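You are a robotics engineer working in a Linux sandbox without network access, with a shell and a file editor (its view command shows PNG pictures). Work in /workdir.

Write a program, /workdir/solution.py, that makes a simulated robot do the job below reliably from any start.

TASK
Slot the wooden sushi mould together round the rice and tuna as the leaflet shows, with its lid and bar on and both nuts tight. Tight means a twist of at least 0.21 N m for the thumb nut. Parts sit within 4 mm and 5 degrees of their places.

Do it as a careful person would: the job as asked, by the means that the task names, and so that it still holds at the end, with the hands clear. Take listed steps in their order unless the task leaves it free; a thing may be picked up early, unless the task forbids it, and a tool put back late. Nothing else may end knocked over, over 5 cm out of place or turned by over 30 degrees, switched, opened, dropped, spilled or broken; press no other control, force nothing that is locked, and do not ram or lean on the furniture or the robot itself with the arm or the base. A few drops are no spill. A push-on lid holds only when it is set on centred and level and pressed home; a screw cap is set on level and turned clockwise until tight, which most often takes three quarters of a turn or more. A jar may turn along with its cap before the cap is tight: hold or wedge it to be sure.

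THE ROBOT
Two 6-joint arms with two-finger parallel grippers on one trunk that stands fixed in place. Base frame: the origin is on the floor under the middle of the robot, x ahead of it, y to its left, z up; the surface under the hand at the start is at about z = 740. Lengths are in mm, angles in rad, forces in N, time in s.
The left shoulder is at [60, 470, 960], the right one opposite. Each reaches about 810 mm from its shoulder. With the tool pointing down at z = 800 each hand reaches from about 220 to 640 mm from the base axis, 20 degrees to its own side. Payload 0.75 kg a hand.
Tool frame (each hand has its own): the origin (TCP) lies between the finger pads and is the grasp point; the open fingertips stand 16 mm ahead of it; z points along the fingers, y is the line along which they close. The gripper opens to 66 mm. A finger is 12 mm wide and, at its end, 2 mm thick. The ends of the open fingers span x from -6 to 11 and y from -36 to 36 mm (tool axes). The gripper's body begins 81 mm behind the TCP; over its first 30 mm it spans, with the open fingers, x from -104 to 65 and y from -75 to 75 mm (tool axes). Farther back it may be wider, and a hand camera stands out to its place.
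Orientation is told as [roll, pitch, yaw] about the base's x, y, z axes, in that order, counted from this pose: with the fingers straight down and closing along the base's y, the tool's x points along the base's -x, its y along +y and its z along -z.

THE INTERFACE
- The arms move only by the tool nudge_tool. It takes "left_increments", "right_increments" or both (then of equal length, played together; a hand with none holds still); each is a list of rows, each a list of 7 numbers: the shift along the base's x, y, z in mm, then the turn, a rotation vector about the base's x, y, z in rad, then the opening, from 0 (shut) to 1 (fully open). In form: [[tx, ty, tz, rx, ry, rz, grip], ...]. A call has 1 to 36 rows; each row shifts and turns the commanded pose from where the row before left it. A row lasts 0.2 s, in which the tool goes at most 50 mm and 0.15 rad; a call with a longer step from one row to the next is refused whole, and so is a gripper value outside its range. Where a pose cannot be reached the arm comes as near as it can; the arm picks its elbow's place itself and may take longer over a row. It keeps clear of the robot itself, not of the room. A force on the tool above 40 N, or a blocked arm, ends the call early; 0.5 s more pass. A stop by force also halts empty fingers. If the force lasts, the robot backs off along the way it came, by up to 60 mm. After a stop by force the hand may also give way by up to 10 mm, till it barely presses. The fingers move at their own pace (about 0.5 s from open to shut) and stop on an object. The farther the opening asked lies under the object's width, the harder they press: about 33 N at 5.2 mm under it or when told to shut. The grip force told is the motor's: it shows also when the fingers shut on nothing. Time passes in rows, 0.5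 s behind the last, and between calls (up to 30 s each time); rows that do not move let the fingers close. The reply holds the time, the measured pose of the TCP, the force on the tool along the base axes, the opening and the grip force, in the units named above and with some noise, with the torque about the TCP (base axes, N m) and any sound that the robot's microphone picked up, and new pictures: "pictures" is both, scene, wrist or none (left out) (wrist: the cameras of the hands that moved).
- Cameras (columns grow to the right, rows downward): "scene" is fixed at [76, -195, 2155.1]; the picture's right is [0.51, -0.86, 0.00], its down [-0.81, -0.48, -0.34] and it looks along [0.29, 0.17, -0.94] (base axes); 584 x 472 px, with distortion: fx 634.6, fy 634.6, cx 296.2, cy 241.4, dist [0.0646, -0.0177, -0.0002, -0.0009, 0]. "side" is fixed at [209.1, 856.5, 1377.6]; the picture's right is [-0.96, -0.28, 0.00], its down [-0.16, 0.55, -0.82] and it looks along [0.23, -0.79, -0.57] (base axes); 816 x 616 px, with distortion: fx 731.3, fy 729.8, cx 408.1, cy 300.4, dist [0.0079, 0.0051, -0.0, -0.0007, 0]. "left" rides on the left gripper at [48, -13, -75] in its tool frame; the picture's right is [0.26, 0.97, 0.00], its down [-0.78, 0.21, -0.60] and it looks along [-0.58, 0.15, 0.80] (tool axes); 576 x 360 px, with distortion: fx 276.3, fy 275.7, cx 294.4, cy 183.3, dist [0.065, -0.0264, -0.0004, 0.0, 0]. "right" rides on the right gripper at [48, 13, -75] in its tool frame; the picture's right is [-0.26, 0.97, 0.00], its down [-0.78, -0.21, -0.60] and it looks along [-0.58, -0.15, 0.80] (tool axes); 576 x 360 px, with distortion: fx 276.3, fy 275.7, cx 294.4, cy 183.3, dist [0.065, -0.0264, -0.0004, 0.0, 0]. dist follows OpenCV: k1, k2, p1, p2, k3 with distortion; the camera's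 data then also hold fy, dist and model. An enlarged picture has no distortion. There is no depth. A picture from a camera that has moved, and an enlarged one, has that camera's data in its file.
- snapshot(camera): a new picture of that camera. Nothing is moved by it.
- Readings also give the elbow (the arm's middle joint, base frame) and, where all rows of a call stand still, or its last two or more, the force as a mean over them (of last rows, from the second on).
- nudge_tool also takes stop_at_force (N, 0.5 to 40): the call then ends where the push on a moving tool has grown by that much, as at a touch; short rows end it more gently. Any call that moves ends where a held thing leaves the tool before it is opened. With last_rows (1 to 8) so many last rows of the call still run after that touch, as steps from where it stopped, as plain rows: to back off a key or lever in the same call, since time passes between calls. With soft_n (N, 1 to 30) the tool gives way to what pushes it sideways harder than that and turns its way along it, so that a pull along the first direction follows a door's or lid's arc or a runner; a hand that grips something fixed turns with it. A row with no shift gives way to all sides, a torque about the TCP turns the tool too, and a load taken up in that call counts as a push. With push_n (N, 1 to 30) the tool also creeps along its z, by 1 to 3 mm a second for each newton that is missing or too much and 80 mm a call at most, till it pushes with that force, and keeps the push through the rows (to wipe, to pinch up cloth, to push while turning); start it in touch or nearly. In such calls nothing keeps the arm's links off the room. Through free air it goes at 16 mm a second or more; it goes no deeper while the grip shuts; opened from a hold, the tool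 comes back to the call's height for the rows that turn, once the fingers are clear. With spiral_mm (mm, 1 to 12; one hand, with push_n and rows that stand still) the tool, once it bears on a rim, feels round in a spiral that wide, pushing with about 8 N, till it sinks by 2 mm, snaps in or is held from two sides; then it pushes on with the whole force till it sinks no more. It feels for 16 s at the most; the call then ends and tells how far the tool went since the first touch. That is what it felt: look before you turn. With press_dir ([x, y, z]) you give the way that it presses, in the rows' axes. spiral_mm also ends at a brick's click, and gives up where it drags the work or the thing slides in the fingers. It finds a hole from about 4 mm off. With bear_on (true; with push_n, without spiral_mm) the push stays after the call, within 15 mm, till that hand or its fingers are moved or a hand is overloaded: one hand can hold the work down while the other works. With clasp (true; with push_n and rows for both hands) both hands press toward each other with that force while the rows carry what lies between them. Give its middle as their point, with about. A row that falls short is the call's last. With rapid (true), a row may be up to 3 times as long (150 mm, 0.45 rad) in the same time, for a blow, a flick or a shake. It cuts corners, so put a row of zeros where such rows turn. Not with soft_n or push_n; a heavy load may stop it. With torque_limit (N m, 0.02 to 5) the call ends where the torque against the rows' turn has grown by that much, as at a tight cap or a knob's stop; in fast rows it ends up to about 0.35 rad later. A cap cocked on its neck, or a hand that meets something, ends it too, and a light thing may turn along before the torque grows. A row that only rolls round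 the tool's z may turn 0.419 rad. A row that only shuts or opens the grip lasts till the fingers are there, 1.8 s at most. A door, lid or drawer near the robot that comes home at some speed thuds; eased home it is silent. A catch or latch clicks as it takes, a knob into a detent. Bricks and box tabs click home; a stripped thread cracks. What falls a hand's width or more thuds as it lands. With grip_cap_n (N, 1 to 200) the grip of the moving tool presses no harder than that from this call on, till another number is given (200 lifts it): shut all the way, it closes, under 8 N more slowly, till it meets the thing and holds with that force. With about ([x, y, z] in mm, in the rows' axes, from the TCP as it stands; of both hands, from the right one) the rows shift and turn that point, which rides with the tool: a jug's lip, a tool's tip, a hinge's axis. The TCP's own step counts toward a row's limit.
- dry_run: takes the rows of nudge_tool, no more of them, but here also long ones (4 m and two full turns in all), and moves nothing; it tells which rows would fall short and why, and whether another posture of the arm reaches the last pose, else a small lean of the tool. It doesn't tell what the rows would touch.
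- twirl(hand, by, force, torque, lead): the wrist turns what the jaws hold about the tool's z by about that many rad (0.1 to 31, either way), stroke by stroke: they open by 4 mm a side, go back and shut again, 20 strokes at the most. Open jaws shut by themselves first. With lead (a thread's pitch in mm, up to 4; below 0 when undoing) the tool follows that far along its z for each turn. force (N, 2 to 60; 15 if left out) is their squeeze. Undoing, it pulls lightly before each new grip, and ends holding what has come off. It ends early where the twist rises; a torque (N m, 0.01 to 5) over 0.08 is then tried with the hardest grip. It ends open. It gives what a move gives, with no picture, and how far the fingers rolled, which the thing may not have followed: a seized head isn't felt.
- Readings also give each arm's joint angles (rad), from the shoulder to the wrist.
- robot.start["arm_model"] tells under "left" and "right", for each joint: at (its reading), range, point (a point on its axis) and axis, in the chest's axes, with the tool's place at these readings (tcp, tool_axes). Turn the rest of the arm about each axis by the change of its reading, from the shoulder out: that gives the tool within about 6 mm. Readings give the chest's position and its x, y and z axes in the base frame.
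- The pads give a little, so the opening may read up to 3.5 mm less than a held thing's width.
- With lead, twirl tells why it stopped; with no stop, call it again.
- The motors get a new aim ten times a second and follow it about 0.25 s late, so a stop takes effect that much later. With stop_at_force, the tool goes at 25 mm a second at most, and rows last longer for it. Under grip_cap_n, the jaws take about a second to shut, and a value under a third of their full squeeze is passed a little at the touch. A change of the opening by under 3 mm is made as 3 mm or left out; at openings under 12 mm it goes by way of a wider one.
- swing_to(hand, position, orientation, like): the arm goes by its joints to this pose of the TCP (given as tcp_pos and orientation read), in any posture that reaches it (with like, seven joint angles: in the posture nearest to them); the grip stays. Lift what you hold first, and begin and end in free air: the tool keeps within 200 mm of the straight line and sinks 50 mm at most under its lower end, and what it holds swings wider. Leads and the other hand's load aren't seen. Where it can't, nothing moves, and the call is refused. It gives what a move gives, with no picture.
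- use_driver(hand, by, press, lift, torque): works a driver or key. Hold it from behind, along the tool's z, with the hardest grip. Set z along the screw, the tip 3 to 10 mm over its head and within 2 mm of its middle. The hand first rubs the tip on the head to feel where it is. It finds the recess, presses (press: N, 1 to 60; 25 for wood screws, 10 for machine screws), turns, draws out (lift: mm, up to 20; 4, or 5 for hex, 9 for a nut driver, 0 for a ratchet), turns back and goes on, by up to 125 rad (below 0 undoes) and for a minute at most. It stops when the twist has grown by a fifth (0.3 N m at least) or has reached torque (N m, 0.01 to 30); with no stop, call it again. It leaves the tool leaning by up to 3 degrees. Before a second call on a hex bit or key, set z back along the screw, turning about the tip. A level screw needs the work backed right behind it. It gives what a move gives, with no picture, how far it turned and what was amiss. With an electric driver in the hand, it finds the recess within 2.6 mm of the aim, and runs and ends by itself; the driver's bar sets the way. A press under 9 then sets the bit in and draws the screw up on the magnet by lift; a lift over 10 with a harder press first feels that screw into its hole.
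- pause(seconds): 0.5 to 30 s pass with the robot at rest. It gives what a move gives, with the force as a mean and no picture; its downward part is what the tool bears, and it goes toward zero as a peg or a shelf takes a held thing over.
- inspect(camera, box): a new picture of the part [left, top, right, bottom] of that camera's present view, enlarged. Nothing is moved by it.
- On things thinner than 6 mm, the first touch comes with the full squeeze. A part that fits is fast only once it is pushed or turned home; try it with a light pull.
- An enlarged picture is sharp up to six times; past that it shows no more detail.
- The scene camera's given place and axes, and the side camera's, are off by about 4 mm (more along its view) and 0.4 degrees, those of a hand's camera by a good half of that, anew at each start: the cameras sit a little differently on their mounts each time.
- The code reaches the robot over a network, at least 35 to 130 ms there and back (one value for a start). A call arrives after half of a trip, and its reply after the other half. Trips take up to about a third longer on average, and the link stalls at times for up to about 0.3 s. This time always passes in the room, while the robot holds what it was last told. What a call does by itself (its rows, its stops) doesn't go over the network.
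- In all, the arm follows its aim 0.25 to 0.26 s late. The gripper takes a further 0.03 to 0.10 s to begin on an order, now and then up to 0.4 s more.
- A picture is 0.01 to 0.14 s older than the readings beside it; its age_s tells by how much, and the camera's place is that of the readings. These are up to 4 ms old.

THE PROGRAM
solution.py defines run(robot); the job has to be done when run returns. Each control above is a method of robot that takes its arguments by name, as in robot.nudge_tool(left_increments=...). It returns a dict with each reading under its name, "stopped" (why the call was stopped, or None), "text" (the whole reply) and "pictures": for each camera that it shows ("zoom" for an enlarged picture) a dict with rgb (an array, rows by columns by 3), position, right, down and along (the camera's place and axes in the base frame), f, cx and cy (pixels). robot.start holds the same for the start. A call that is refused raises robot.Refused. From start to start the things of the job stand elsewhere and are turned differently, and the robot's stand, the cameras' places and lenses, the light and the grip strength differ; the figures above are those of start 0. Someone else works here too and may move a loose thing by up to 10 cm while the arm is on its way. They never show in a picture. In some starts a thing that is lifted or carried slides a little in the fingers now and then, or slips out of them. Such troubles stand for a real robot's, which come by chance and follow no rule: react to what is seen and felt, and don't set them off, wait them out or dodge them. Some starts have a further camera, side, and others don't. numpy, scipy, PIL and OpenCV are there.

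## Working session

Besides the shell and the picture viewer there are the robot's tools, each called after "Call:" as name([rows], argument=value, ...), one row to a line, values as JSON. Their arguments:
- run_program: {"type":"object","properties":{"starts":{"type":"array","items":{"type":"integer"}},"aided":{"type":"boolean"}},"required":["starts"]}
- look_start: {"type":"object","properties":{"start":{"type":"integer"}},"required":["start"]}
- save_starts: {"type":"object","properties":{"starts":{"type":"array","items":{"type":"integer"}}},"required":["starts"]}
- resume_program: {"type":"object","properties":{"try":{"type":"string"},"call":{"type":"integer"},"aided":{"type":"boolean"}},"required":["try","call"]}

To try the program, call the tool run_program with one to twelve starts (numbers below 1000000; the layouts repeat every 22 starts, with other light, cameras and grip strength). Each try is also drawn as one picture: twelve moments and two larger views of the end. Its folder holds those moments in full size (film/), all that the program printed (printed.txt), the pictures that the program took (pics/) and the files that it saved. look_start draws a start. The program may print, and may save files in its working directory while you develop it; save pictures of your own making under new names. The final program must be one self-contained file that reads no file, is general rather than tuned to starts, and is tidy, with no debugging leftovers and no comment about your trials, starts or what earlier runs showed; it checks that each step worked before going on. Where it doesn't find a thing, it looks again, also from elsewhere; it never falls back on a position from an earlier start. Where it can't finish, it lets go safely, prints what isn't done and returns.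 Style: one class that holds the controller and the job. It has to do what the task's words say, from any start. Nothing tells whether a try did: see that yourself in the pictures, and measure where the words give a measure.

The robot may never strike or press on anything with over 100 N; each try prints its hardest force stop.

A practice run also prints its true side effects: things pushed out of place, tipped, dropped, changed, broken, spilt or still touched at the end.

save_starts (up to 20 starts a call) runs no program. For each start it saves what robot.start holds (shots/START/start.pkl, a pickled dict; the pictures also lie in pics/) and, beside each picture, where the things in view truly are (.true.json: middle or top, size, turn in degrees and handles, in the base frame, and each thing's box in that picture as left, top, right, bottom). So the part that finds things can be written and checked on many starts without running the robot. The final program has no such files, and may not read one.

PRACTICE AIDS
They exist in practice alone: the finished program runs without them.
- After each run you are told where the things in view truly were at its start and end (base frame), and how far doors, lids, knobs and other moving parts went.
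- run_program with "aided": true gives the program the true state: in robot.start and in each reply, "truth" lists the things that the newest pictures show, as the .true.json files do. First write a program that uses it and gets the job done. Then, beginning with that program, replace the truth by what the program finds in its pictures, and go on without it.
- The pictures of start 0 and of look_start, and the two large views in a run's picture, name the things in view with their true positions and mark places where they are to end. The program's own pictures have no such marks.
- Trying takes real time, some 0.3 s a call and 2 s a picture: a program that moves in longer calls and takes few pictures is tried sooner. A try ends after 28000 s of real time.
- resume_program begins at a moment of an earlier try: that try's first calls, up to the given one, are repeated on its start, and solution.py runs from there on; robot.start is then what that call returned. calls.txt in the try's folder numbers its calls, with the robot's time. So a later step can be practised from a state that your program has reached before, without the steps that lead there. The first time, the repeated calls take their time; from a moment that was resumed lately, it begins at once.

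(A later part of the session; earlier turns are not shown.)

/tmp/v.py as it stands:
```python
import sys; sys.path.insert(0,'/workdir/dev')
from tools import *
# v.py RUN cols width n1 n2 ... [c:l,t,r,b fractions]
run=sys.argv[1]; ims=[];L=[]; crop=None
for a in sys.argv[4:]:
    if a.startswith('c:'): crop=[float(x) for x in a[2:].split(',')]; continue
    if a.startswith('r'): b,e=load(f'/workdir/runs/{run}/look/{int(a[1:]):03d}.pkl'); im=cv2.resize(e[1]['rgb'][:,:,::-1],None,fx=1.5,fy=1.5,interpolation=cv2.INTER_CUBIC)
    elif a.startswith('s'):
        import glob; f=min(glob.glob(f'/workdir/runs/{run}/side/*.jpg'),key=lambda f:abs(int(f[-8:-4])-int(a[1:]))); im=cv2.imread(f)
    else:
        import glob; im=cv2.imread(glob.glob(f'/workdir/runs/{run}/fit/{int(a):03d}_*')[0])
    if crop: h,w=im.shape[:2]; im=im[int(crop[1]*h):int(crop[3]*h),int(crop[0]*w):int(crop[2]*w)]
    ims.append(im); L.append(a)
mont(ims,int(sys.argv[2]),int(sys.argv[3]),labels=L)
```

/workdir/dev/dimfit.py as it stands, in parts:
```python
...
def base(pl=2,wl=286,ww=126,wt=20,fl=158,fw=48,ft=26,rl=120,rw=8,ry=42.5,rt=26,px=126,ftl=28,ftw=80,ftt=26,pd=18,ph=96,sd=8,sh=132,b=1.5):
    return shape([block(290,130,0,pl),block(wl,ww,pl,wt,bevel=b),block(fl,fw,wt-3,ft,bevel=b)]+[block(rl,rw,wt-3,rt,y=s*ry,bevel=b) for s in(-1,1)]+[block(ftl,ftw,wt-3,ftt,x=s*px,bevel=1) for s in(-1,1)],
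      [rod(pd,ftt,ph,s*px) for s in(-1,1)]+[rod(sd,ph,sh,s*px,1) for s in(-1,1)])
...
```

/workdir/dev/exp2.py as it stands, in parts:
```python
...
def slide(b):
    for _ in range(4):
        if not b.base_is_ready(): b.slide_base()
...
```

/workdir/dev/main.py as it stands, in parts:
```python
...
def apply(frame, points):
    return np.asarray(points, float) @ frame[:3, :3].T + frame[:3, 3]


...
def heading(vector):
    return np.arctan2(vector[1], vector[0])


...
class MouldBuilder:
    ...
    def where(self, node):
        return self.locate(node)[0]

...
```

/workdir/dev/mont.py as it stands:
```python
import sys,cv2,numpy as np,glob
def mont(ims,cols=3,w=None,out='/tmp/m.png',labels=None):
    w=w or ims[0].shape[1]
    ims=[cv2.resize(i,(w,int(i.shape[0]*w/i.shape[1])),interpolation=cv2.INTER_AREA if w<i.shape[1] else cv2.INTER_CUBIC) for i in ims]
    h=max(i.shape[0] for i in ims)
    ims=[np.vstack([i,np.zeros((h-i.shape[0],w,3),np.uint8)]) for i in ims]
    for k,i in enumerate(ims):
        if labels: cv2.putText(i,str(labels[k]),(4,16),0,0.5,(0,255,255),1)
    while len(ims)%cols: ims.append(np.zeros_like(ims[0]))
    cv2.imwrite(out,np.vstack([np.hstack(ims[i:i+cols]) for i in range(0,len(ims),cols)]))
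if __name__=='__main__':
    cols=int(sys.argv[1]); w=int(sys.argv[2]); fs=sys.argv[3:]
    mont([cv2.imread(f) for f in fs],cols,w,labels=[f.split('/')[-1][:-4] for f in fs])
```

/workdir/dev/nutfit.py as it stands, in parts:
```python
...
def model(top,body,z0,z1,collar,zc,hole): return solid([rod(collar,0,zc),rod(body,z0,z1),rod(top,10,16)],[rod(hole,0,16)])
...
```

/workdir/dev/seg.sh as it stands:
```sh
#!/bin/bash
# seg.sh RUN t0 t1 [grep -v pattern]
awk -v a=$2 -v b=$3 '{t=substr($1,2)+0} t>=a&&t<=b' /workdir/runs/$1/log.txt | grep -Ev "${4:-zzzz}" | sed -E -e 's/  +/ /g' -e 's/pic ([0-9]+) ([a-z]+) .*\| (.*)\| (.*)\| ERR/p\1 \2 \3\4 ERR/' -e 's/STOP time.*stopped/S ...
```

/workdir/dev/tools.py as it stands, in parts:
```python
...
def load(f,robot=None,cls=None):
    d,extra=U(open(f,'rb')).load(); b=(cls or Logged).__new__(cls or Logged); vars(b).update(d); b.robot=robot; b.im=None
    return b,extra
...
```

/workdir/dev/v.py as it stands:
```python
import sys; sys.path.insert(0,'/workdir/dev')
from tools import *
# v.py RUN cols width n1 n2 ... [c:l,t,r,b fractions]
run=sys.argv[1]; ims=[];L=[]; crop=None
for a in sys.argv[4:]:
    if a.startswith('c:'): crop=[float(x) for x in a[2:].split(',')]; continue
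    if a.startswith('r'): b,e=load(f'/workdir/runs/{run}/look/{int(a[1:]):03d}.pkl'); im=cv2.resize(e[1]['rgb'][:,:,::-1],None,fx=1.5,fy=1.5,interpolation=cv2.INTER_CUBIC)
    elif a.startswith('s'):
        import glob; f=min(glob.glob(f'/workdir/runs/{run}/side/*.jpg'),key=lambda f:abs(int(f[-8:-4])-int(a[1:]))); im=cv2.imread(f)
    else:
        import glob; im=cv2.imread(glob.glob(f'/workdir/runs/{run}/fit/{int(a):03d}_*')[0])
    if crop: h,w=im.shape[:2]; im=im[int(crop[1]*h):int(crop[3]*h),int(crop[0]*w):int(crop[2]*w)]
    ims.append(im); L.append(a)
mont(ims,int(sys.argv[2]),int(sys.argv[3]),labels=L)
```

View /tmp/m.png

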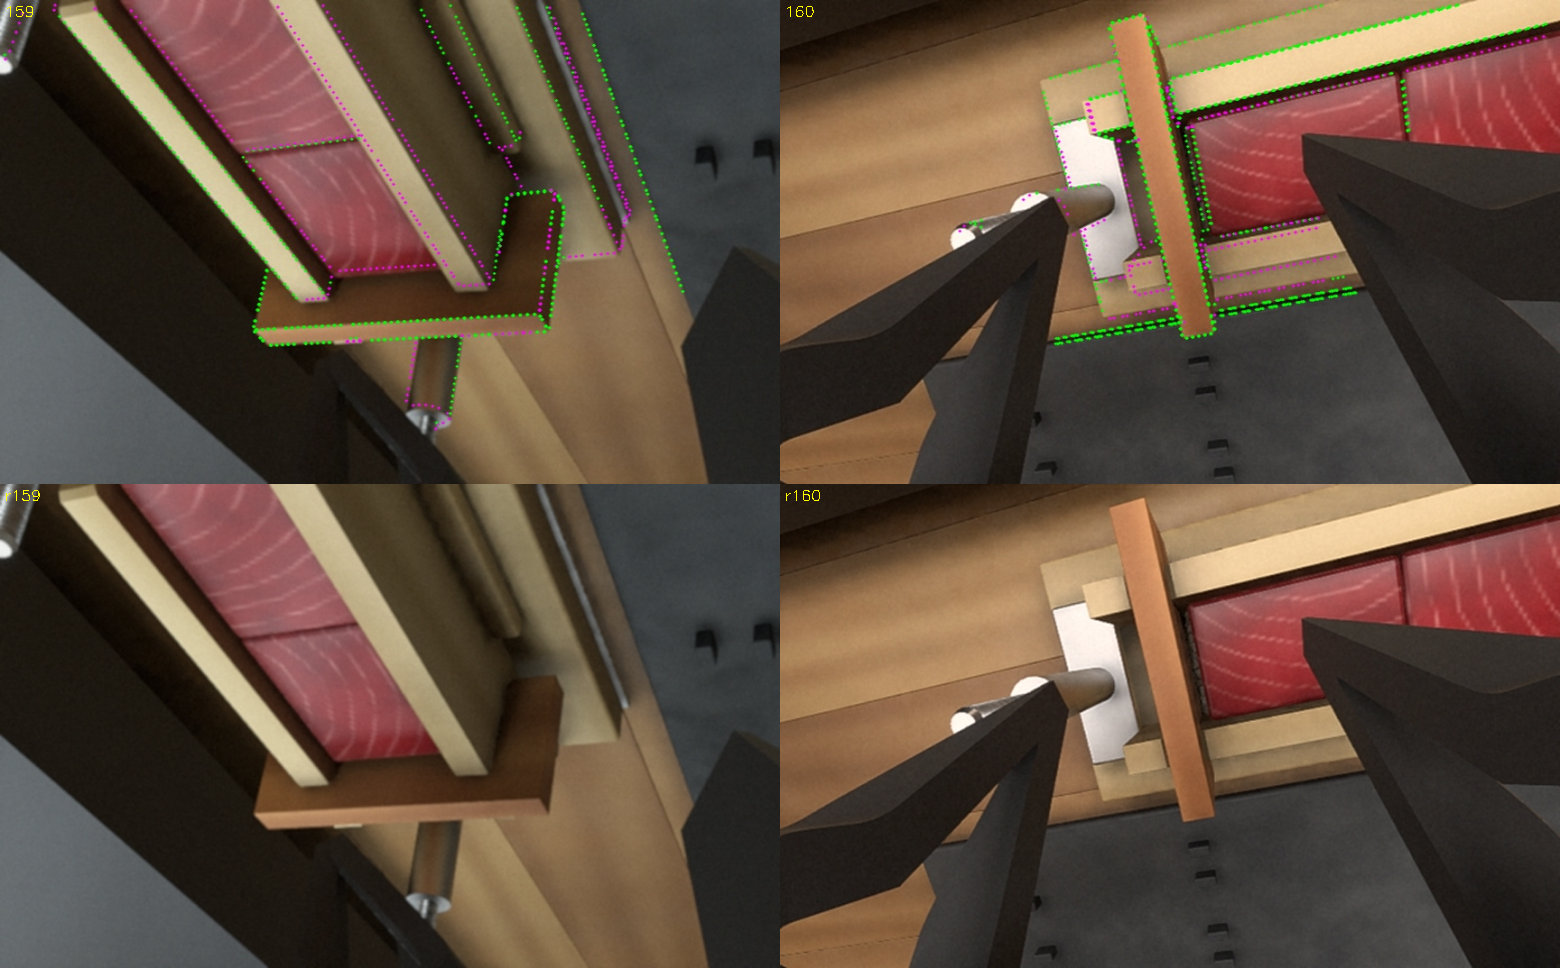

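```bash
cd /workdir && cat > /tmp/q.py <<'E'
import sys; sys.path.insert(0,'/workdir/dev')
from tools import *
run=sys.argv[1]
import glob
last=None
for f in sorted(glob.glob(f'runs/{run}/look/*.pkl'))[int(sys.argv[2]):int(sys.argv[3])]:
    b,e=load(f)
    T=b.reply.get('truth')
    if not T: continue
    B=[t for t in T if t['name']=='mould base']
    if B:
        c=np.r_[B[0]['centre'],B[0]['yaw']]
        if last is None or np.abs(c-last).max()>0.15: print(f[-7:-4],b.reply['time'],c,apply(b.where(b.base),b.base.model.middle),np.degrees(heading(b.where(b.base)[:,0])).round(1)); last=c
E
python /tmp/q.py 027_start17 40 175; ls runs/027_start17; grep -n "" runs/027_start17/log.txt | sed -n 385,426p | cut -c1-220
```

```text
041 160.8 [280. -28. 806.  90.] [281.5 -26.4 804.7] 90.4
159 632.3 [280. -31. 806.  90.] [281.6 -25.8 805.1] 90.4
calls.txt
film
film.png
fit
log.txt
look
pics
printed.txt
side
solution.py
state
385:[591]   close_in [2.1 0.1 0.4]
386:[594]     pic 148 right boa90/24 bas65/46 end74/58 | end77/87 | end77/87 | end73/87 | ERR[1.7 1.1 0.6] yaw 0.2 tilt 0.7/0
387:[594]   close_in [-0.4 -0.   0.5]
388:[599]     pic 149 right boa69/44 bas42/135 end67/74 | boa60/44 end71/74 | end71/74 | end74/74 | ERR[1.4 1.2 0.6] yaw 0.5 tilt 0.7/1
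389:[599]   hold [np.True_] 10.8 [  9.7   0.  -48.7 -40.4   0.  175.4]
390:[599]     pic 150 right boa66/44 bas42/135 end69/74 end73/73 | boa60/44 end73/74 end77/73 |
391:[599] travel right [ 291.8 -111.9  891.7] room 24 rise 0
392:[604]     pic 151 right bas52/135 lon45/120 tun59/43 tun72/58 | bas51/135 tun61/43 tun71/58 | end67/75 | end68/75 | ERR[-0.5 -1.2  1. ] yaw 0.8 tilt 0.3/1
393:[604]     pic 152 left boa83/53 bas58/430 lon48/114 lon58/162 tun67/27 tun71/44 | end64/110 | end64/110 | end64/110 | ERR[-0.1 -1.2  0.7] yaw 0.4 tilt 0.6/1
394:[604]   hold [np.True_, np.True_] 10.8 [  9.6  -0.  -48.9 -40.8   0.3 174.9]
395:[607]     pic 153 right bas56/122 lon62/98 tun42/51 tun75/44 | bas57/122 lon62/98 tun68/44 | end59/78 | end65/78 | ERR[ 0.  -0.9  0.2] yaw 0.2 tilt 0.6/1
396:[607]     pic 154 left boa81/28 bas52/113 lon51/96 lon55/116 tun38/53 tun32/24 | boa83/28 bas48/113 lon51/96 lon53/116 | end69/212 | end68/212 | end68/212 | ERR[-0.1 -0.9  0.3] yaw -0.0 tilt 0.2/1
397:[607]   hold [np.True_, np.True_] 10.8 [  9.5  -0.1 -48.9 -40.4   0.3 174.8]
398:[607]   align 0 [0.4 1.7 0.6] [0.6 1.4 0.4]
399:[611]     pic 155 right bas59/121 lon66/101 tun33/50 tun62/38 | bas59/121 lon56/101 tun56/38 | end55/79 | end64/79 | ERR[ 0.5 -0.5  1. ] yaw 0.4 tilt 0.4/0
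400:[611]     pic 156 left boa81/28 bas50/115 lon53/96 lon55/115 tun37/53 tun37/24 | boa80/28 bas51/115 lon55/96 lon55/115 | end69/212 | end68/212 | end66/212 | ERR[ 0.6 -0.5  0.7] yaw 0.3 tilt 0.3/0
401:[611]   hold [np.True_, np.True_] 10.8 [  9.4  -0.1 -49.1 -40.2   0.3 174.7]
402:[611]   align 1 [0.5 0.1 0.2] [0.6 0.1 0.3]
403:[613]   lower 49 [0.4 0.1 0.2] [0.6 0.2 0.3] [1.1, 2.2, 3.2]
404:[614]   lower 44 [-0.4  0.9  1.1] [0.5 0.9 1.1] [0.5, 0.2, 4.3]
405:[615]   lower 39 [-0.2  0.2  0.9] [0.4 0.3 1. ] [0.9, 0.5, 5.8]
406:[616]   lower 34 [-0.1 -0.  -0.3] [0.3 0.2 0.6] [0.3, -1.6, 4.8]
407:[618]   lower 29 [-0.   0.3  0.4] [0.1 0.4 0.6] [0.0, -0.9, 5.8]
408:[619]   lower 24 [ 0.2 -0.5  1. ] [0.3 0.6 1.2] [2.2, -0.1, 5.3]
409:[620]   lower 19 [ 0.6 -0.5  4.1] [0.9 0.6 4.3] [-1.6, -2.7, 12.2]
410:[625]   lower 19 [-0.1  0.3 -2.6] [0.3 0.3 2.8] [6.0, 7.4, -4.5]
411:[626]   lower 14 [0.1 0.3 0.9] [0.4 0.4 1.3] [0.6, -0.1, 5.6]
412:[627]   lower 9 [0.1 0.5 1.3] [0.3 0.6 1.5] [2.0, 0.7, 6.5]
413:[627]     pic 157 right bas59/128 lon58/70 tun45/50 tun76/17 | end63/69 | end72/69 | ERR[0.  0.6 0.8] yaw 0.4 tilt 0.5/1
414:[627]     pic 158 left boa83/45 bas49/182 lon43/120 lon17/117 tun38/55 tun14/42 | boa83/45 bas49/182 | end62/121 | end66/121 | end64/121 | ERR[0.7 0.6 0.6] yaw 0.4 tilt 0.7/1
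415:[627]   hold [np.True_, np.True_] 10.8 [  8.9  -0.  -49.2 -40.6   0.1 174.5]
416:[627]   down [ 0.6 -0.  10.7] [ 0.7  0.3 11.2]
417:[632]     pic 159 left boa83/45 bas29/216 lon39/119 lon13/118 tun27/55 tun6/42 | boa83/45 | end63/153 | end70/153 | end64/153 | ERR[ 1.7 -0.6  1.4] yaw 0.6 tilt 0.7/1
418:[632]     pic 160 right boa71/80 bas45/218 lon63/120 lon22/67 tun60/69 tun40/27 | boa71/80 lon62/120 tun42/69 | boa68/80 lon56/120 | end66/120 | end80/120 | end61/120 | ERR[ 1.  -2.2  0.4] yaw 0.5 tilt 0.7/1
419:[632]   RELEASED end wall True [ 0.5  2.1 10.5 -0.3  0.4  0.1]
420:[635] travel right [ 310.7 -114.   865.5] room 19 rise 0
421:[643]   press 5 [-0.   1.8 -8.6] [-4.2, -4.9, 14.5]
422:[648]   press [ 1.5  3.3 -9.5] [5.3, 7.8, 1.7]
423:[652]     pic 161 left boa80/44 bas36/202 lon31/116 lon42/116 tun31/55 tun9/42 | boa80/44 | end66/155 | end67/155 | end66/155 | ERR[ 0.8 -2.   1.1] yaw 0.0 tilt 0.5/1
424:[652]     pic 162 right boa60/119 bas43/192 bar73/51 lon28/130 end67/79 tun75/52 tun59/28 | boa67/119 bar72/51 end67/79 tun50/52 tun40/28 | boa68/119 bar73/51 end66/79 tun49/52 | end80/61 | end84/61 | end82/61 | ERR[
425:[652]   PRESSED end wall True [ 0.2  2.5  0.9  0.3 -0.4 -0.6]
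426:[652] FINISH end wall False [3.  0.3 1.3]
```

```bash
cd /workdir; grep -n "MARK\|RELEASED\|FINISH\|PLAN\|SETBACK\|LOST\|FOUND\|STOP" runs/027_start2/log.txt | cut -c1-150 | sed -n 10,50p; echo; grep -n "STOP\|Error\|route\|post\|stage\|slide" runs/027_start9/log.txt | cut -c1-330 | head -20
```

```text
44:[10] FOUND tuna scene [489.8 284.3 752.6] support 0.75
48:[10] FOUND tuna scene [504.8 429.3 747.8] support 0.58
54:[10] FOUND nut scene [ 499.5 -383.   757. ] support 0.61
60:[10] FOUND nut scene [ 324.8 -199.8  754. ] support 0.62
167:[247] MARK ready call 140
168:[247] PLAN rice left cost 0.8 direct [ 1.  -0.  25.9] pitch 0.3 roll 0
193:[290]   RELEASED rice True [0.4 0.3 0.6 0.1 0.1 0.3]
194:[290] FINISH rice True [0.5 0.7 0.8]
195:[290] MARK seat0 call 169
196:[290] PLAN tuna left cost 0.0 direct [ 3.8  0.  18.2] pitch 0.0 roll 0
227:[346]   RELEASED tuna True [-0.9 -0.3  0.6 -0.1  0.9  0.5]
228:[346] FINISH tuna True [1.1 0.7 1.2]
229:[346] MARK seat1 call 205
230:[346] PLAN tuna left cost 0.4 direct [-1.   0.  19.4] pitch 0.3 roll 0
236:[364] LOST tuna
240:[364] SETBACK the tuna is not where it was
242:[364] MARK setback0 call 216
289:[410] FOUND tuna left [516.6 430.7 746.3] support 0.73
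291:[410] MARK ready call 251
292:[410] PLAN tuna left cost 1.9 direct [-1.   0.  22.5] pitch 0.3 roll -0.1
310:[460] SETBACK the tuna has slipped from the fingers
311:[460] MARK setback1 call 273
312:[460] LOST tuna
332:[476] FOUND tuna scene [513.5 432.2 746.7] support 0.59
334:[476] MARK ready call 291
335:[476] PLAN tuna left cost 1.9 direct [ 8.3  0.  20.2] pitch 0.3 roll -0.1
353:[521] SETBACK the fingers do not get round the tuna
354:[521] MARK setback2 call 311
368:[537] MARK ready call 326
369:[537] PLAN tuna left cost 1.9 direct [ 8.3  0.  20.2] pitch 0.3 roll -0.1
387:[581] SETBACK the fingers do not get round the tuna
388:[581] MARK setback3 call 346
402:[598] MARK ready call 361
403:[598] PLAN tuna left cost 1.9 direct [ 8.3  0.  20.2] pitch 0.3 roll -0.1
421:[651] SETBACK the tuna has slipped from the fingers
422:[651] MARK setback4 call 383
423:[651] LOST tuna
470:[696] FOUND tuna left [514.9 431.3 746.9] support 0.72
472:[696] MARK ready call 418
473:[696] PLAN tuna left cost 1.9 direct [ 8.3  0.  20.2] pitch 0.3 roll -0.1
491:[737] SETBACK the fingers do not get round the tuna

79:[56] route 17.16 [15. 15. 14.  2. 14. 20. 15.  9. 14. 11. 11. 10. 11. 14. 19. 24. 28.] [   0.6  -54.9 -471.2] [ 112.  -227.  -471.2]
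80:[56] post left 0.0 0.0
81:[56] post right 0.4 0.2
82:[56] stage 17
99:[102] posts [16.6, 16.6]
100:[104] STOP stopped in row 4 (right hand): the held thing left the tool; the commanded pose is now the measured one 
109:    self.slide_base()
111:  File "/workdir/dev/main.py", line 1420, in slide_base
114:UnboundLocalError: cannot access local variable 'miss' where it is not associated with a value
```

```bash
cd /workdir && bash dev/seg.sh 027_start2 346 521 "candid|trial" 200 | grep -v "pic.*left boa.*|$" | head -70; sed -n 83,101p runs/027_start9/log.txt | cut -c1-200; tail -5 runs/027_start9/calls.txt | cut -c1-600
```

```text
[346] p72 right tun63/114 tun63/114  ERR[ 0.5 1.1 -0. ] yaw 0.2 tilt 1.0/0
[346] p73 left tun81/105 tun69/105  ERR[0.6 0.9 0. ] yaw 0.1 tilt 1.0/0
[346] RELEASED tuna True [-0.9 -0.3 0.6 -0.1 0.9 0.5]
[346] FINISH tuna True [1.1 0.7 1.2]
[346] MARK seat1 call 205
[346] PLAN tuna left cost 0.4 direct [-1. 0. 19.4] pitch 0.3 roll 0
[348] travel left [514.8 434.5 852.2] room 19 rise 0
[355] p74 left tun65/50 tun56/50  ERR[ 3.4 -0.5 4.3] yaw 0.9 tilt 10.2/0
[356] travel left [514.8 434.4 812.3] room 26 rise 0
[361] p75 left tun54/102 tun50/102  ERR[ 3.4 -0.4 4.2] yaw 0.7 tilt 10.2/0
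[364] p76 left tun48/108 tun43/108  ERR[ 3.4 -0.4 4.2] yaw 0.7 tilt 10.2/0
[364] LOST tuna
[364] SETBACK the tuna is not where it was
[364] pic 78 left
[364] MARK setback0 call 216
[369] travel left [ 70. 190. 1010.] room 26 rise 0
[374] travel right [ 70. -190. 1010.] room 26 rise 0
[380] p79 scene bas60/688 bas59/688  ERR[-0.1 0. 0.2] yaw -0.4 tilt 0.2/0
[380] p80 scene bar76/245 bar77/245  ERR[ 1. -1.9 0.1] yaw -0.2 tilt 0.4/0
[380] p81 scene lid74/189 lid74/189  ERR[ 2. -1.5 0.5] yaw -0.3 tilt 0.5/0
[380] p82 scene lon76/229 lon76/229  ERR[-1. -1.5 0.6] yaw -0.3 tilt 0.1/0
[380] p83 scene lon76/230 lon76/230  ERR[-0.8 -1.8 0.4] yaw -0.3 tilt 0.3/0
[380] p84 scene end76/174 end76/174  ERR[-0.4 -2.2 0.9] yaw -0.4 tilt 0.6/0
[380] p85 scene end73/177 end75/177  ERR[-0.3 -2.5 0.9] yaw -0.4 tilt 0.9/0
[380] p86 scene tun66/122 tun57/122  ERR[0.7 0.6 0.2] yaw -0.1 tilt 1.0/0
[380] p87 scene nut62/108 nut61/108  ERR[-1.3 -2.6 0.7] yaw -58.3 tilt 0.5/0
[380] p88 scene nut63/88 nut60/88  ERR[-0.9 -1.3 1.2] yaw -0.1 tilt 90.3/90
[380] pic 89 scene boa74/262 bas53/289 bar77/92 ric53/28 lid49/70 lon66/78 lon63/78 end65/42 end64/43 tun77/30 nut73/24 nut53/18 |
[380] pic 90 scene tun51/144 |
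[380] pic 91 scene boa74/262 bas54/289 bar79/92 ric55/28 lid53/70 lon70/78 lon64/78 end63/42 end63/43 tun80/30 nut70/24 nut44/18 | boa74/262 bas54/289 bar79/92 ric55/28 lid52/70 lon70/78 lon64/78 end6
[380] travel left [372.5 112.2 994.2] room 26 rise 0
[387] pic 92 scene tun49/144 |
[387] travel left [388.4 335.9 994.2] room 26 rise 0
[390] travel left [456.5 392.9 994.2] room 26 rise 0
[396] pic 95 left tun42/139 |
[396] travel left [299.4 136.4 994.2] room 26 rise 0
[400] travel left [484.9 193.2 994.2] room 26 rise 0
[404] travel left [483.9 459. 994.2] room 26 rise 0
[407] travel left [313.9 489. 994.2] room 26 rise 0
[410] pic 100 left
[410] FOUND tuna left [516.6 430.7 746.3] support 0.73
[410] pic 102 left tun73/128 |
[410] MARK ready call 251
[410] PLAN tuna left cost 1.9 direct [-1. 0. 22.5] pitch 0.3 roll -0.1
[410] travel right [ 405.9 -236.8 985.9] room 26 rise 0
[418] travel left [515.5 432.3 853.2] room 26 rise 0
[423] p103 left tun83/49 tun59/49  ERR[ 5.6 -0.8 0.3] yaw -0.5 tilt 0.2/0
[424] travel left [515.6 432.4 813.2] room 26 rise 0
[428] p104 left tun75/88 tun59/88  ERR[ 5.4 -0.8 0.2] yaw -0.5 tilt 0.2/0
[432] p105 left tun77/103 tun58/103  ERR[ 5.2 -0.9 0.2] yaw -0.5 tilt 0.3/0
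[432] close_in [1.6 1.8 2.4]
[435] p106 left tun78/106 tun68/106  ERR[ 5.1 -0.9 0.2] yaw -0.5 tilt 0.4/0
[435] close_in [0.9 0.9 2.4]
[439] p107 left tun81/107 tun65/107  ERR[ 5.1 -0.9 0.2] yaw -0.5 tilt 0.5/0
[439] close_in [0.7 0.7 2. ]
[443] p108 left tun82/107 tun78/107  ERR[ 5. -0.9 0.3] yaw -0.5 tilt 0.5/0
[443] close_in [0.5 1.2 1.7]
[447] p109 left tun80/107 tun73/107  ERR[ 5. -0.9 0.3] yaw -0.5 tilt 0.5/0
[447] close_in [ 0.6 -0.2 1.9]
[451] p110 left tun80/107 tun77/107  ERR[ 4.9 -0.9 0.3] yaw -0.5 tilt 0.5/0
[451] close_in [-0.6 1.5 1.7]
[460] SETBACK the tuna has slipped from the fingers
[460] MARK setback1 call 273
[460] LOST tuna
[464] travel left [ 70. 190. 1010.] room 26 rise 0
[469] travel right [ 70. -190. 1010.] room 26 rise 0
[476] p111 scene bas60/685 bas60/685  ERR[-0.1 0.1 0. ] yaw -0.5 tilt 0.2/0
[476] p112 scene bar78/245 bar80/245  ERR[ 0.9 -1.9 0.3] yaw -0.3 tilt 0.5/0
[476] p113 scene lid75/189 lid74/189  ERR[ 2.2 -1.6 0.3] yaw -0.4 tilt 0.4/0
[476] p114 scene lon75/229 lon76/229  ERR[-1.1 -1.4 0.7] yaw -0.3 tilt 0.2/0
[58] travel left [449.8 198.4 904.6] room 26 rise 0
[65]     pic 25 left boa78/47 bar81/64 ric82/54 lid76/66 tun68/64 tun78/58 | bas61/178 | bas64/178 | bas57/178 | ERR[-1.7  2.4 -0.4] yaw 0.3 tilt 0.2/0
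[66] travel left [449.5 198.4 864.3] room 18 rise 0
[71]     pic 26 left boa78/38 bar78/57 ric71/38 lid72/37 tun67/42 tun76/43 | bas56/219 | bas63/219 | bas55/219 | ERR[-1.8  2.4 -0.1] yaw 0.3 tilt 0.2/0
[74]     pic 27 left boa74/41 bar76/32 ric71/27 lid78/41 tun65/39 tun70/47 | bas63/196 | bas69/196 | bas62/196 | ERR[-1.8  2.4 -0.1] yaw 0.3 tilt 0.2/0
[74]   close_in [1.2 0.1 1.9]
[78]     pic 28 left boa78/40 bar68/23 ric63/27 lid67/39 tun63/39 tun70/46 | bas64/189 | bas67/189 | bas60/189 | ERR[-1.9  2.5 -0.1] yaw 0.3 tilt 0.2/0
[78]   close_in [-1.  -0.3 -0.2]
[79] travel right [450.9 -53.5 905.2] room 26 rise 0
[84]     pic 29 right boa71/65 bar69/152 end67/111 end61/146 nut47/38 | bas64/381 | bas66/381 | bas60/381 | ERR[-2.1  2.3 -0. ] yaw 0.3 tilt 0.2/0
[86] travel right [450.6 -53.7 865.2] room 26 rise 30
[90]     pic 30 right boa77/31 bar65/90 lon67/21 end67/111 end60/63 | bas64/383 | bas66/383 | bas61/383 | ERR[-1.9  2.3 -0. ] yaw 0.3 tilt 0.2/0
[94]     pic 31 right boa84/18 bar69/90 lon63/62 end67/110 end53/17 | bas64/327 | bas65/327 | bas58/327 | ERR[-1.9  2.3  0.1] yaw 0.3 tilt 0.2/0
[94]   close_in [-1.  -0.6 -2.4]
[97]     pic 32 right boa77/18 bar72/93 lon74/57 end70/111 end51/18 | bas64/333 | bas65/333 | bas62/333 | ERR[-1.9  2.3  0.1] yaw 0.4 tilt 0.1/0
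[97]   close_in [-0.4 -0.7 -0.6]
[102] posts [16.6, 16.6]
[104] STOP stopped in row 4 (right hand): the held thing left the tool; the commanded pose is now the measured one 
[106] Traceback (most recent call last):
58 97.3 s inspect
59 99.9 s nudge_tool
60 102.3 s nudge_tool
61 104.4 s nudge_tool
62 105.6 s nudge_tool
```

```bash
cd /workdir && python dev/v.py 027_start2 2 780 r74 76 104 110 && python - <<'E'
import sys; sys.path.insert(0,'/workdir/dev')
from tools import *
for n in (10,74,110,130):
    b,e=load(f'runs/027_start2/look/{n:03d}.pkl')
    print([ (t['name'],t['centre'],t['yaw'],t['tilt']) for t in b.reply.get('truth',[]) if t['name'] in('tuna slice','black cutting board')])
E
```

```text
[('tuna slice', [513.0, 435.0, 749.0], 0.0, 11), ('tuna slice', [499.0, 289.0, 754.0], -56.0, 0)]
[('tuna slice', [513.0, 435.0, 745.0], 0.0, 0), ('tuna slice', [268.0, 12.0, 798.0], -87.0, 0), ('black cutting board', [502.0, 12.0, 748.0], -90.0, 0)]
[('tuna slice', [513.0, 435.0, 745.0], 0.0, 0), ('tuna slice', [268.0, 12.0, 798.0], -87.0, 0), ('black cutting board', [502.0, 12.0, 748.0], -90.0, 0)]
[('tuna slice', [513.0, 436.0, 745.0], 0.0, 0), ('tuna slice', [268.0, 12.0, 798.0], -87.0, 0), ('black cutting board', [502.0, 12.0, 748.0], -90.0, 0)]
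```

View /tmp/m.png

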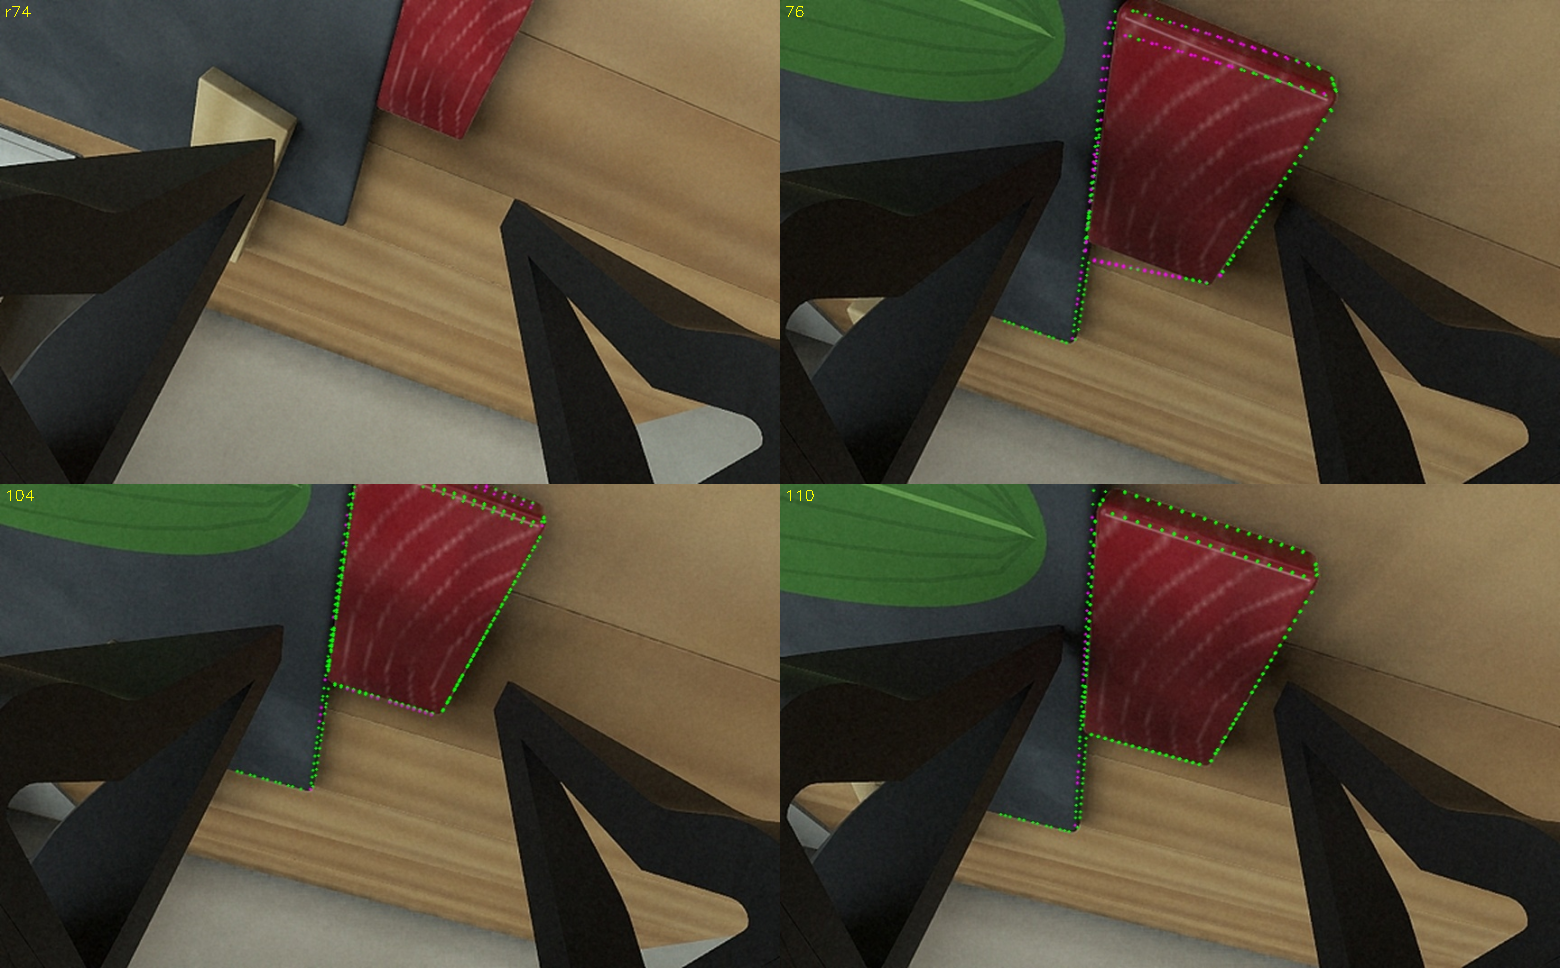

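```bash
cd /workdir
grep -H "STOP" runs/02[0-7]_*/log.txt | grep -v "torque\|twist" | sed -e 's/runs\///; s/\/log.txt//; s/; the commanded.*//' | cut -c1-210 | head -40; grep -l "left the tool" runs/*/log.txt runs/*/printed.txt 2>/dev/null; grep -c SHIFTED runs/027*/log.txt
```

```text
021_start3:[76] STOP time: 75.5 / left_tcp_pos: [437.1, 320.0, 1016.6] / left_orientation: [0.011, 0.012, -0.004] / left_contact_force: [-0.4, -0.8, 1.1] / left_moment: [0.0, -0.02, 0.0] / left_finger_gap: 66.0
021_start3:[78] STOP time: 78.0 / left_tcp_pos: [437.1, 320.0, 1016.6] / left_orientation: [0.011, 0.012, -0.004] / left_contact_force: [0.8, -0.5, -0.2] / left_moment: [-0.02, 0.01, 0.03] / left_finger_gap: 66
023_start0:[664] STOP time: 664.5 / left_tcp_pos: [405.2, 192.7, 998.9] / left_orientation: [-0.063, -0.597, -2.133] / left_contact_force: [-0.5, -0.4, -0.3] / left_moment: [0.05, -0.03, 0.0] / left_finger_gap:
023_start10:[924] STOP time: 923.9 / left_tcp_pos: [413.4, 188.0, 985.0] / left_orientation: [-0.056, -0.611, -2.222] / left_contact_force: [0.7, -0.1, -0.1] / left_moment: [0.01, 0.0, -0.04] / left_finger_gap:
023_start11:[626] STOP time: 625.8 / left_tcp_pos: [414.2, 184.3, 989.7] / left_orientation: [-0.035, -0.524, -2.27] / left_contact_force: [-0.3, 0.8, 1.2] / left_moment: [0.03, 0.01, -0.01] / left_finger_gap: 
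023_start11:[822] STOP time: 821.9 / left_tcp_pos: [414.1, 184.2, 989.7] / left_orientation: [-0.035, -0.524, -2.272] / left_contact_force: [0.2, 0.0, 0.2] / left_moment: [0.0, -0.01, 0.04] / left_finger_gap: 6
023_start12:[354] STOP time: 354.4 / left_tcp_pos: [418.0, 179.4, 984.5] / left_orientation: [-0.126, -0.609, -2.092] / left_contact_force: [0.4, 0.7, 0.0] / left_moment: [-0.02, 0.01, 0.0] / left_finger_gap: 6
023_start12:[428] STOP time: 428.2 / left_tcp_pos: [418.1, 179.4, 984.4] / left_orientation: [-0.126, -0.609, -2.092] / left_contact_force: [0.6, 0.0, -0.3] / left_mean force: [0.04, 0.03, -0.32] / left_moment:
023_start12:[461] STOP time: 460.9 / left_tcp_pos: [418.1, 179.4, 984.4] / left_orientation: [-0.126, -0.609, -2.092] / left_contact_force: [0.8, 0.2, -0.5] / left_moment: [-0.01, -0.03, 0.01] / left_finger_gap
023_start12:[738] STOP time: 738.0 / left_tcp_pos: [418.1, 179.4, 984.4] / left_orientation: [-0.126, -0.609, -2.092] / left_contact_force: [0.5, 0.5, 0.3] / left_mean force: [-0.24, 0.22, -0.01] / left_moment:
023_start13:[565] STOP time: 565.1 / left_tcp_pos: [417.4, 183.5, 989.9] / left_orientation: [-0.035, -0.597, -2.26] / left_contact_force: [-0.2, 0.4, 0.2] / left_mean force: [0.1, 0.02, -0.15] / left_moment: [
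023_start13:[580] STOP time: 580.0 / left_tcp_pos: [417.4, 183.5, 989.9] / left_orientation: [-0.035, -0.597, -2.26] / left_contact_force: [0.1, 0.1, 0.8] / left_mean force: [0.04, -0.11, 0.09] / left_moment: [
023_start13:[602] STOP time: 601.5 / left_tcp_pos: [417.4, 183.5, 989.9] / left_orientation: [-0.035, -0.597, -2.26] / left_contact_force: [-0.3, 0.3, 0.6] / left_mean force: [-0.2, 0.02, 0.27] / left_moment: [
023_start13:[616] STOP time: 615.5 / left_tcp_pos: [417.4, 183.5, 989.9] / left_orientation: [-0.035, -0.597, -2.26] / left_contact_force: [-0.7, 0.1, -0.4] / left_mean force: [0.07, -0.01, -0.02] / left_moment
023_start3:[429] STOP time: 428.6 / left_tcp_pos: [409.2, 180.6, 990.0] / left_orientation: [0.0, -0.508, -2.262] / left_contact_force: [-0.4, -0.3, -0.4] / left_moment: [0.0, 0.07, 0.04] / left_finger_gap: 65.
023_start5:[848] STOP time: 848.2 / left_tcp_pos: [396.8, 186.5, 998.0] / left_orientation: [-0.045, -0.583, -2.168] / left_contact_force: [0.1, -0.3, -1.1] / left_moment: [0.0, 0.0, 0.03] / left_finger_gap: 66
023_start6:[312] STOP time: 312.5 / left_tcp_pos: [414.4, 184.1, 988.3] / left_orientation: [-0.12, -0.581, -2.063] / left_contact_force: [-0.8, -0.1, 0.3] / left_mean force: [-0.06, 0.0, -0.08] / left_moment: 
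023_start6:[315] STOP time: 314.8 / left_tcp_pos: [414.4, 184.1, 988.3] / left_orientation: [-0.12, -0.581, -2.063] / left_contact_force: [-0.3, 0.0, -0.5] / left_mean force: [-0.14, 0.01, 0.03] / left_moment: 
023_start6:[444] STOP time: 444.0 / left_tcp_pos: [414.4, 184.1, 988.2] / left_orientation: [-0.119, -0.581, -2.065] / left_contact_force: [0.1, 0.5, -0.4] / left_mean force: [0.13, -0.11, -0.04] / left_moment:
023_start6:[446] STOP time: 446.4 / left_tcp_pos: [414.4, 184.1, 988.2] / left_orientation: [-0.119, -0.581, -2.065] / left_contact_force: [1.0, -0.1, -0.2] / left_mean force: [-0.02, -0.12, 0.06] / left_moment
023_start6:[449] STOP time: 448.7 / left_tcp_pos: [414.4, 184.1, 988.2] / left_orientation: [-0.119, -0.581, -2.065] / left_contact_force: [0.4, -0.6, 0.4] / left_mean force: [0.18, 0.08, 0.1] / left_moment: [0
023_start6:[451] STOP time: 451.1 / left_tcp_pos: [414.4, 184.1, 988.2] / left_orientation: [-0.119, -0.581, -2.065] / left_contact_force: [-0.1, -0.3, -0.2] / left_mean force: [-0.1, -0.01, -0.09] / left_momen
023_start6:[453] STOP time: 453.4 / left_tcp_pos: [414.4, 184.1, 988.2] / left_orientation: [-0.119, -0.581, -2.065] / left_contact_force: [-0.7, -0.4, 0.0] / left_mean force: [-0.27, -0.06, -0.13] / left_momen
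023_start7:[323] STOP time: 322.8 / left_tcp_pos: [413.8, 195.6, 990.0] / left_orientation: [-0.152, -0.527, -2.164] / left_contact_force: [2.9, -1.8, 1.9] / left_moment: [0.13, 0.16, -0.09] / left_finger_gap: 
023_start7:[675] STOP time: 675.0 / left_tcp_pos: [416.7, 195.7, 976.6] / left_orientation: [-0.178, -0.524, -2.157] / left_contact_force: [-0.5, 0.2, 0.1] / left_moment: [-0.02, 0.02, -0.01] / left_finger_gap:
023_start8:[1114] STOP time: 1113.5 / left_tcp_pos: [417.9, 189.2, 981.2] / left_orientation: [-0.131, -0.559, -2.162] / left_contact_force: [-4.4, 2.1, -1.7] / left_moment: [-0.1, -0.14, 0.12] / left_finger_ga
024_start11:[1202] STOP stopped in row 34 (right hand): the held thing left the tool
024_start11:[1217] STOP stopped in row 25 (right hand): the force on the tool passed its limit at 40 N (the readings are from after the stop)
024_start11:[1224] STOP stopped in row 13 (right hand): the force on the tool passed its limit at 45 N (the readings are from after the stop)
024_start11:[1255] STOP stopped in row 1 (right hand): the force on the tool passed its limit at 54 N (the readings are from after the stop)
024_start12:[414] STOP stopped in row 35 (right hand): the held thing left the tool
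024_start3:[162] STOP stopped in row 8 (left hand): the held thing left the tool
024_start3:[812] STOP stopped in row 32 (right hand): the arm was blocked
024_start5:[1133] STOP stopped in row 34 (right hand): the held thing left the tool
024_start5:[1146] STOP stopped in row 15 (right hand): the force on the tool passed its limit at 40 N (the readings are from after the stop)
024_start5:[1155] STOP stopped in row 13 (right hand): the force on the tool passed its limit at 46 N (the readings are from after the stop)
024_start5:[1179] STOP stopped in row 3 (right hand): the held thing left the tool
024_start7:[317] STOP stopped in row 5 (right hand): the held thing left the tool
027_start1:[685] STOP None 72] / right_elbow: [118.0, -224.9, 1134.0] / left joints allow a turn about the tool's z of: [0.0, -0.698] / chest position: [0.1, 0.1, 959.7] / chest axes: [[1.0, 0.0, 0.0], [0.0, 1.
027_start1:[686] STOP None ] / right_elbow: [112.2, -225.0, 1134.9] / left joints allow a turn about the tool's z of: [0.349, -1.047] / chest position: [0.1, 0.1, 959.7] / chest axes: [[1.0, 0.0, 0.0], [0.0, 1.
runs/024_start11/log.txt
runs/024_start12/log.txt
runs/024_start3/log.txt
runs/024_start5/log.txt
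runs/024_start7/log.txt
runs/027_start9/log.txt
runs/027_start1/log.txt:3
runs/027_start10/log.txt:8
runs/027_start14/log.txt:3
runs/027_start17/log.txt:2
runs/027_start2/log.txt:0
runs/027_start21/log.txt:17
runs/027_start3/log.txt:4
runs/027_start9/log.txt:0
```

```bash
cd /workdir && for s in 11:1202 12:414 3:162 5:1133 5:1179 7:317; do r=024_start${s%:*}; t=${s#*:}; echo "== $r"; bash dev/seg.sh $r $((t-22)) $((t+3)) "pic|^\S+ p[0-9]" 140 | tail -7; done; echo; bash dev/seg.sh 027_start1 672 690 "zz" 260 | tail; grep -n "nudge" runs/027_start1/calls.txt | awk '$2>680 && $2<688' | head
```

```text
== 024_start11
[1187] TRUE [(array([ 0., -126., 52.]), 98.0)] est [-125.6 -0.2 110.8] hand [-126.2 -0.2 132.4]
[1202] STOP stopped in row 34 (right hand): the held thing left the tool; the commanded pose is now the measured one 
[1202] STROKE 7 False q6 1.76 gap 0.0 tw -0.05 0.05 [-0.2, -1.3, 0.6] 4.0
[1202] TRUE [(array([ 1., -126., 52.]), 56.0)] est [-125.6 -0.2 110.8] hand [-113.9 14.5 128.8]
[1202] MARK nutlow call 585
== 024_start12
[402] TRUE [] est [-121.1 -0.5 118.6] hand [-125.8 -0.4 137.7]
[414] STOP stopped in row 35 (right hand): the held thing left the tool; the commanded pose is now the measured one 
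[414] STROKE 2 False q6 1.97 gap 0.0 tw -0.07 0.05 [0.5, 0.6, 0.4] 25.8
[414] TRUE [] est [-121.1 -0.5 118.6] hand [-121.2 6.1 134.1]
[414] MARK nutlow call 201
== 024_start3
[144] SHIFTED left rice [-0.7 0.8 0.1 -0.1 0. -0.4]
[145] travel left [342. 448.6 823.5] room 26 rise 0
[153] close_in [0.1 0.6 0.3]
[158] hold 45.3 [ 0.8 0.1 -24.5 -27.2 0. -177.9]
[158] travel left [276.1 -23.9 824.8] room 21 rise 90
[162] STOP stopped in row 8 (left hand): the held thing left the tool; the commanded pose is now the measured one 
[162] SETBACK the left arm was stopped on its way
== 024_start5
[1117] TRUE [(array([ -3., -126., 52.]), 119.0)] est [-125.8 -0.5 110.9] hand [-125.7 -0.4 131.8]
[1133] STOP stopped in row 34 (right hand): the held thing left the tool; the commanded pose is now the measured one 
[1133] STROKE 7 False q6 1.8 gap 0.0 tw 0.04 0.04 [-0.2, -2.0, -1.3] 26.1
[1133] TRUE [(array([ -2., -126., 52.]), 87.0)] est [-125.8 -0.5 110.9] hand [-115.1 16.1 129.1]
[1133] MARK nutlow call 576
== 024_start5
[1179] STOP stopped in row 3 (right hand): the held thing left the tool; the commanded pose is now the measured one 
[1180] TIGHT 15 26.1 [(-1.472, -0.12), (-1.444, -0.073), (-1.425, -0.033), (-1.419, -0.098), (-1.401, -0.04), (-1.385, -0.043), (-1.378, -0.
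[1180] TRUE [(array([ 3., -126., 52.]), 91.0)] est [-125.8 -0.5 110.9] hand [-116.1 4.5 143.3]
== 024_start7
[301] travel right [ 391.6 -263.7 853.2] room 26 rise 0
[309] close_in [-1. -0.9 -1.4]
[312] close_in [ 0.1 -0.5 -0.7]
[317] STOP stopped in row 5 (right hand): the held thing left the tool; the commanded pose is now the measured one 
[317] SETBACK the long wall is not in the fingers

[681] travel left [ 70. 190. 1010.] room -44 rise 30
[685] STOP None 72] / right_elbow: [118.0, -224.9, 1134.0] / left joints allow a turn about the tool's z of: [0.0, -0.698] / chest position: [0.1, 0.1, 959.7] / chest axes: [[1.0, 0.0, 0.0], [0.0, 1.0, 0.0], [0.0, 0.0, 1.0]]
[685] SETBACK the left arm was stopped on its way
[685] MARK setback1 call 411
[685] travel left [ 70. 190. 1010.] room -43 rise 0
[686] STOP None ] / right_elbow: [112.2, -225.0, 1134.9] / left joints allow a turn about the tool's z of: [0.349, -1.047] / chest position: [0.1, 0.1, 959.7] / chest axes: [[1.0, 0.0, 0.0], [0.0, 1.0, 0.0], [0.0, 0.0, 1.0]]
[686] SETBACK the left arm was stopped on its way
[686] MARK setback2 call 412
[686] travel left [ 70. 190. 1010.] room -37 rise 0
410:410 681.4 s nudge_tool
411:411 685.1 s nudge_tool
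412:412 686.4 s nudge_tool
```

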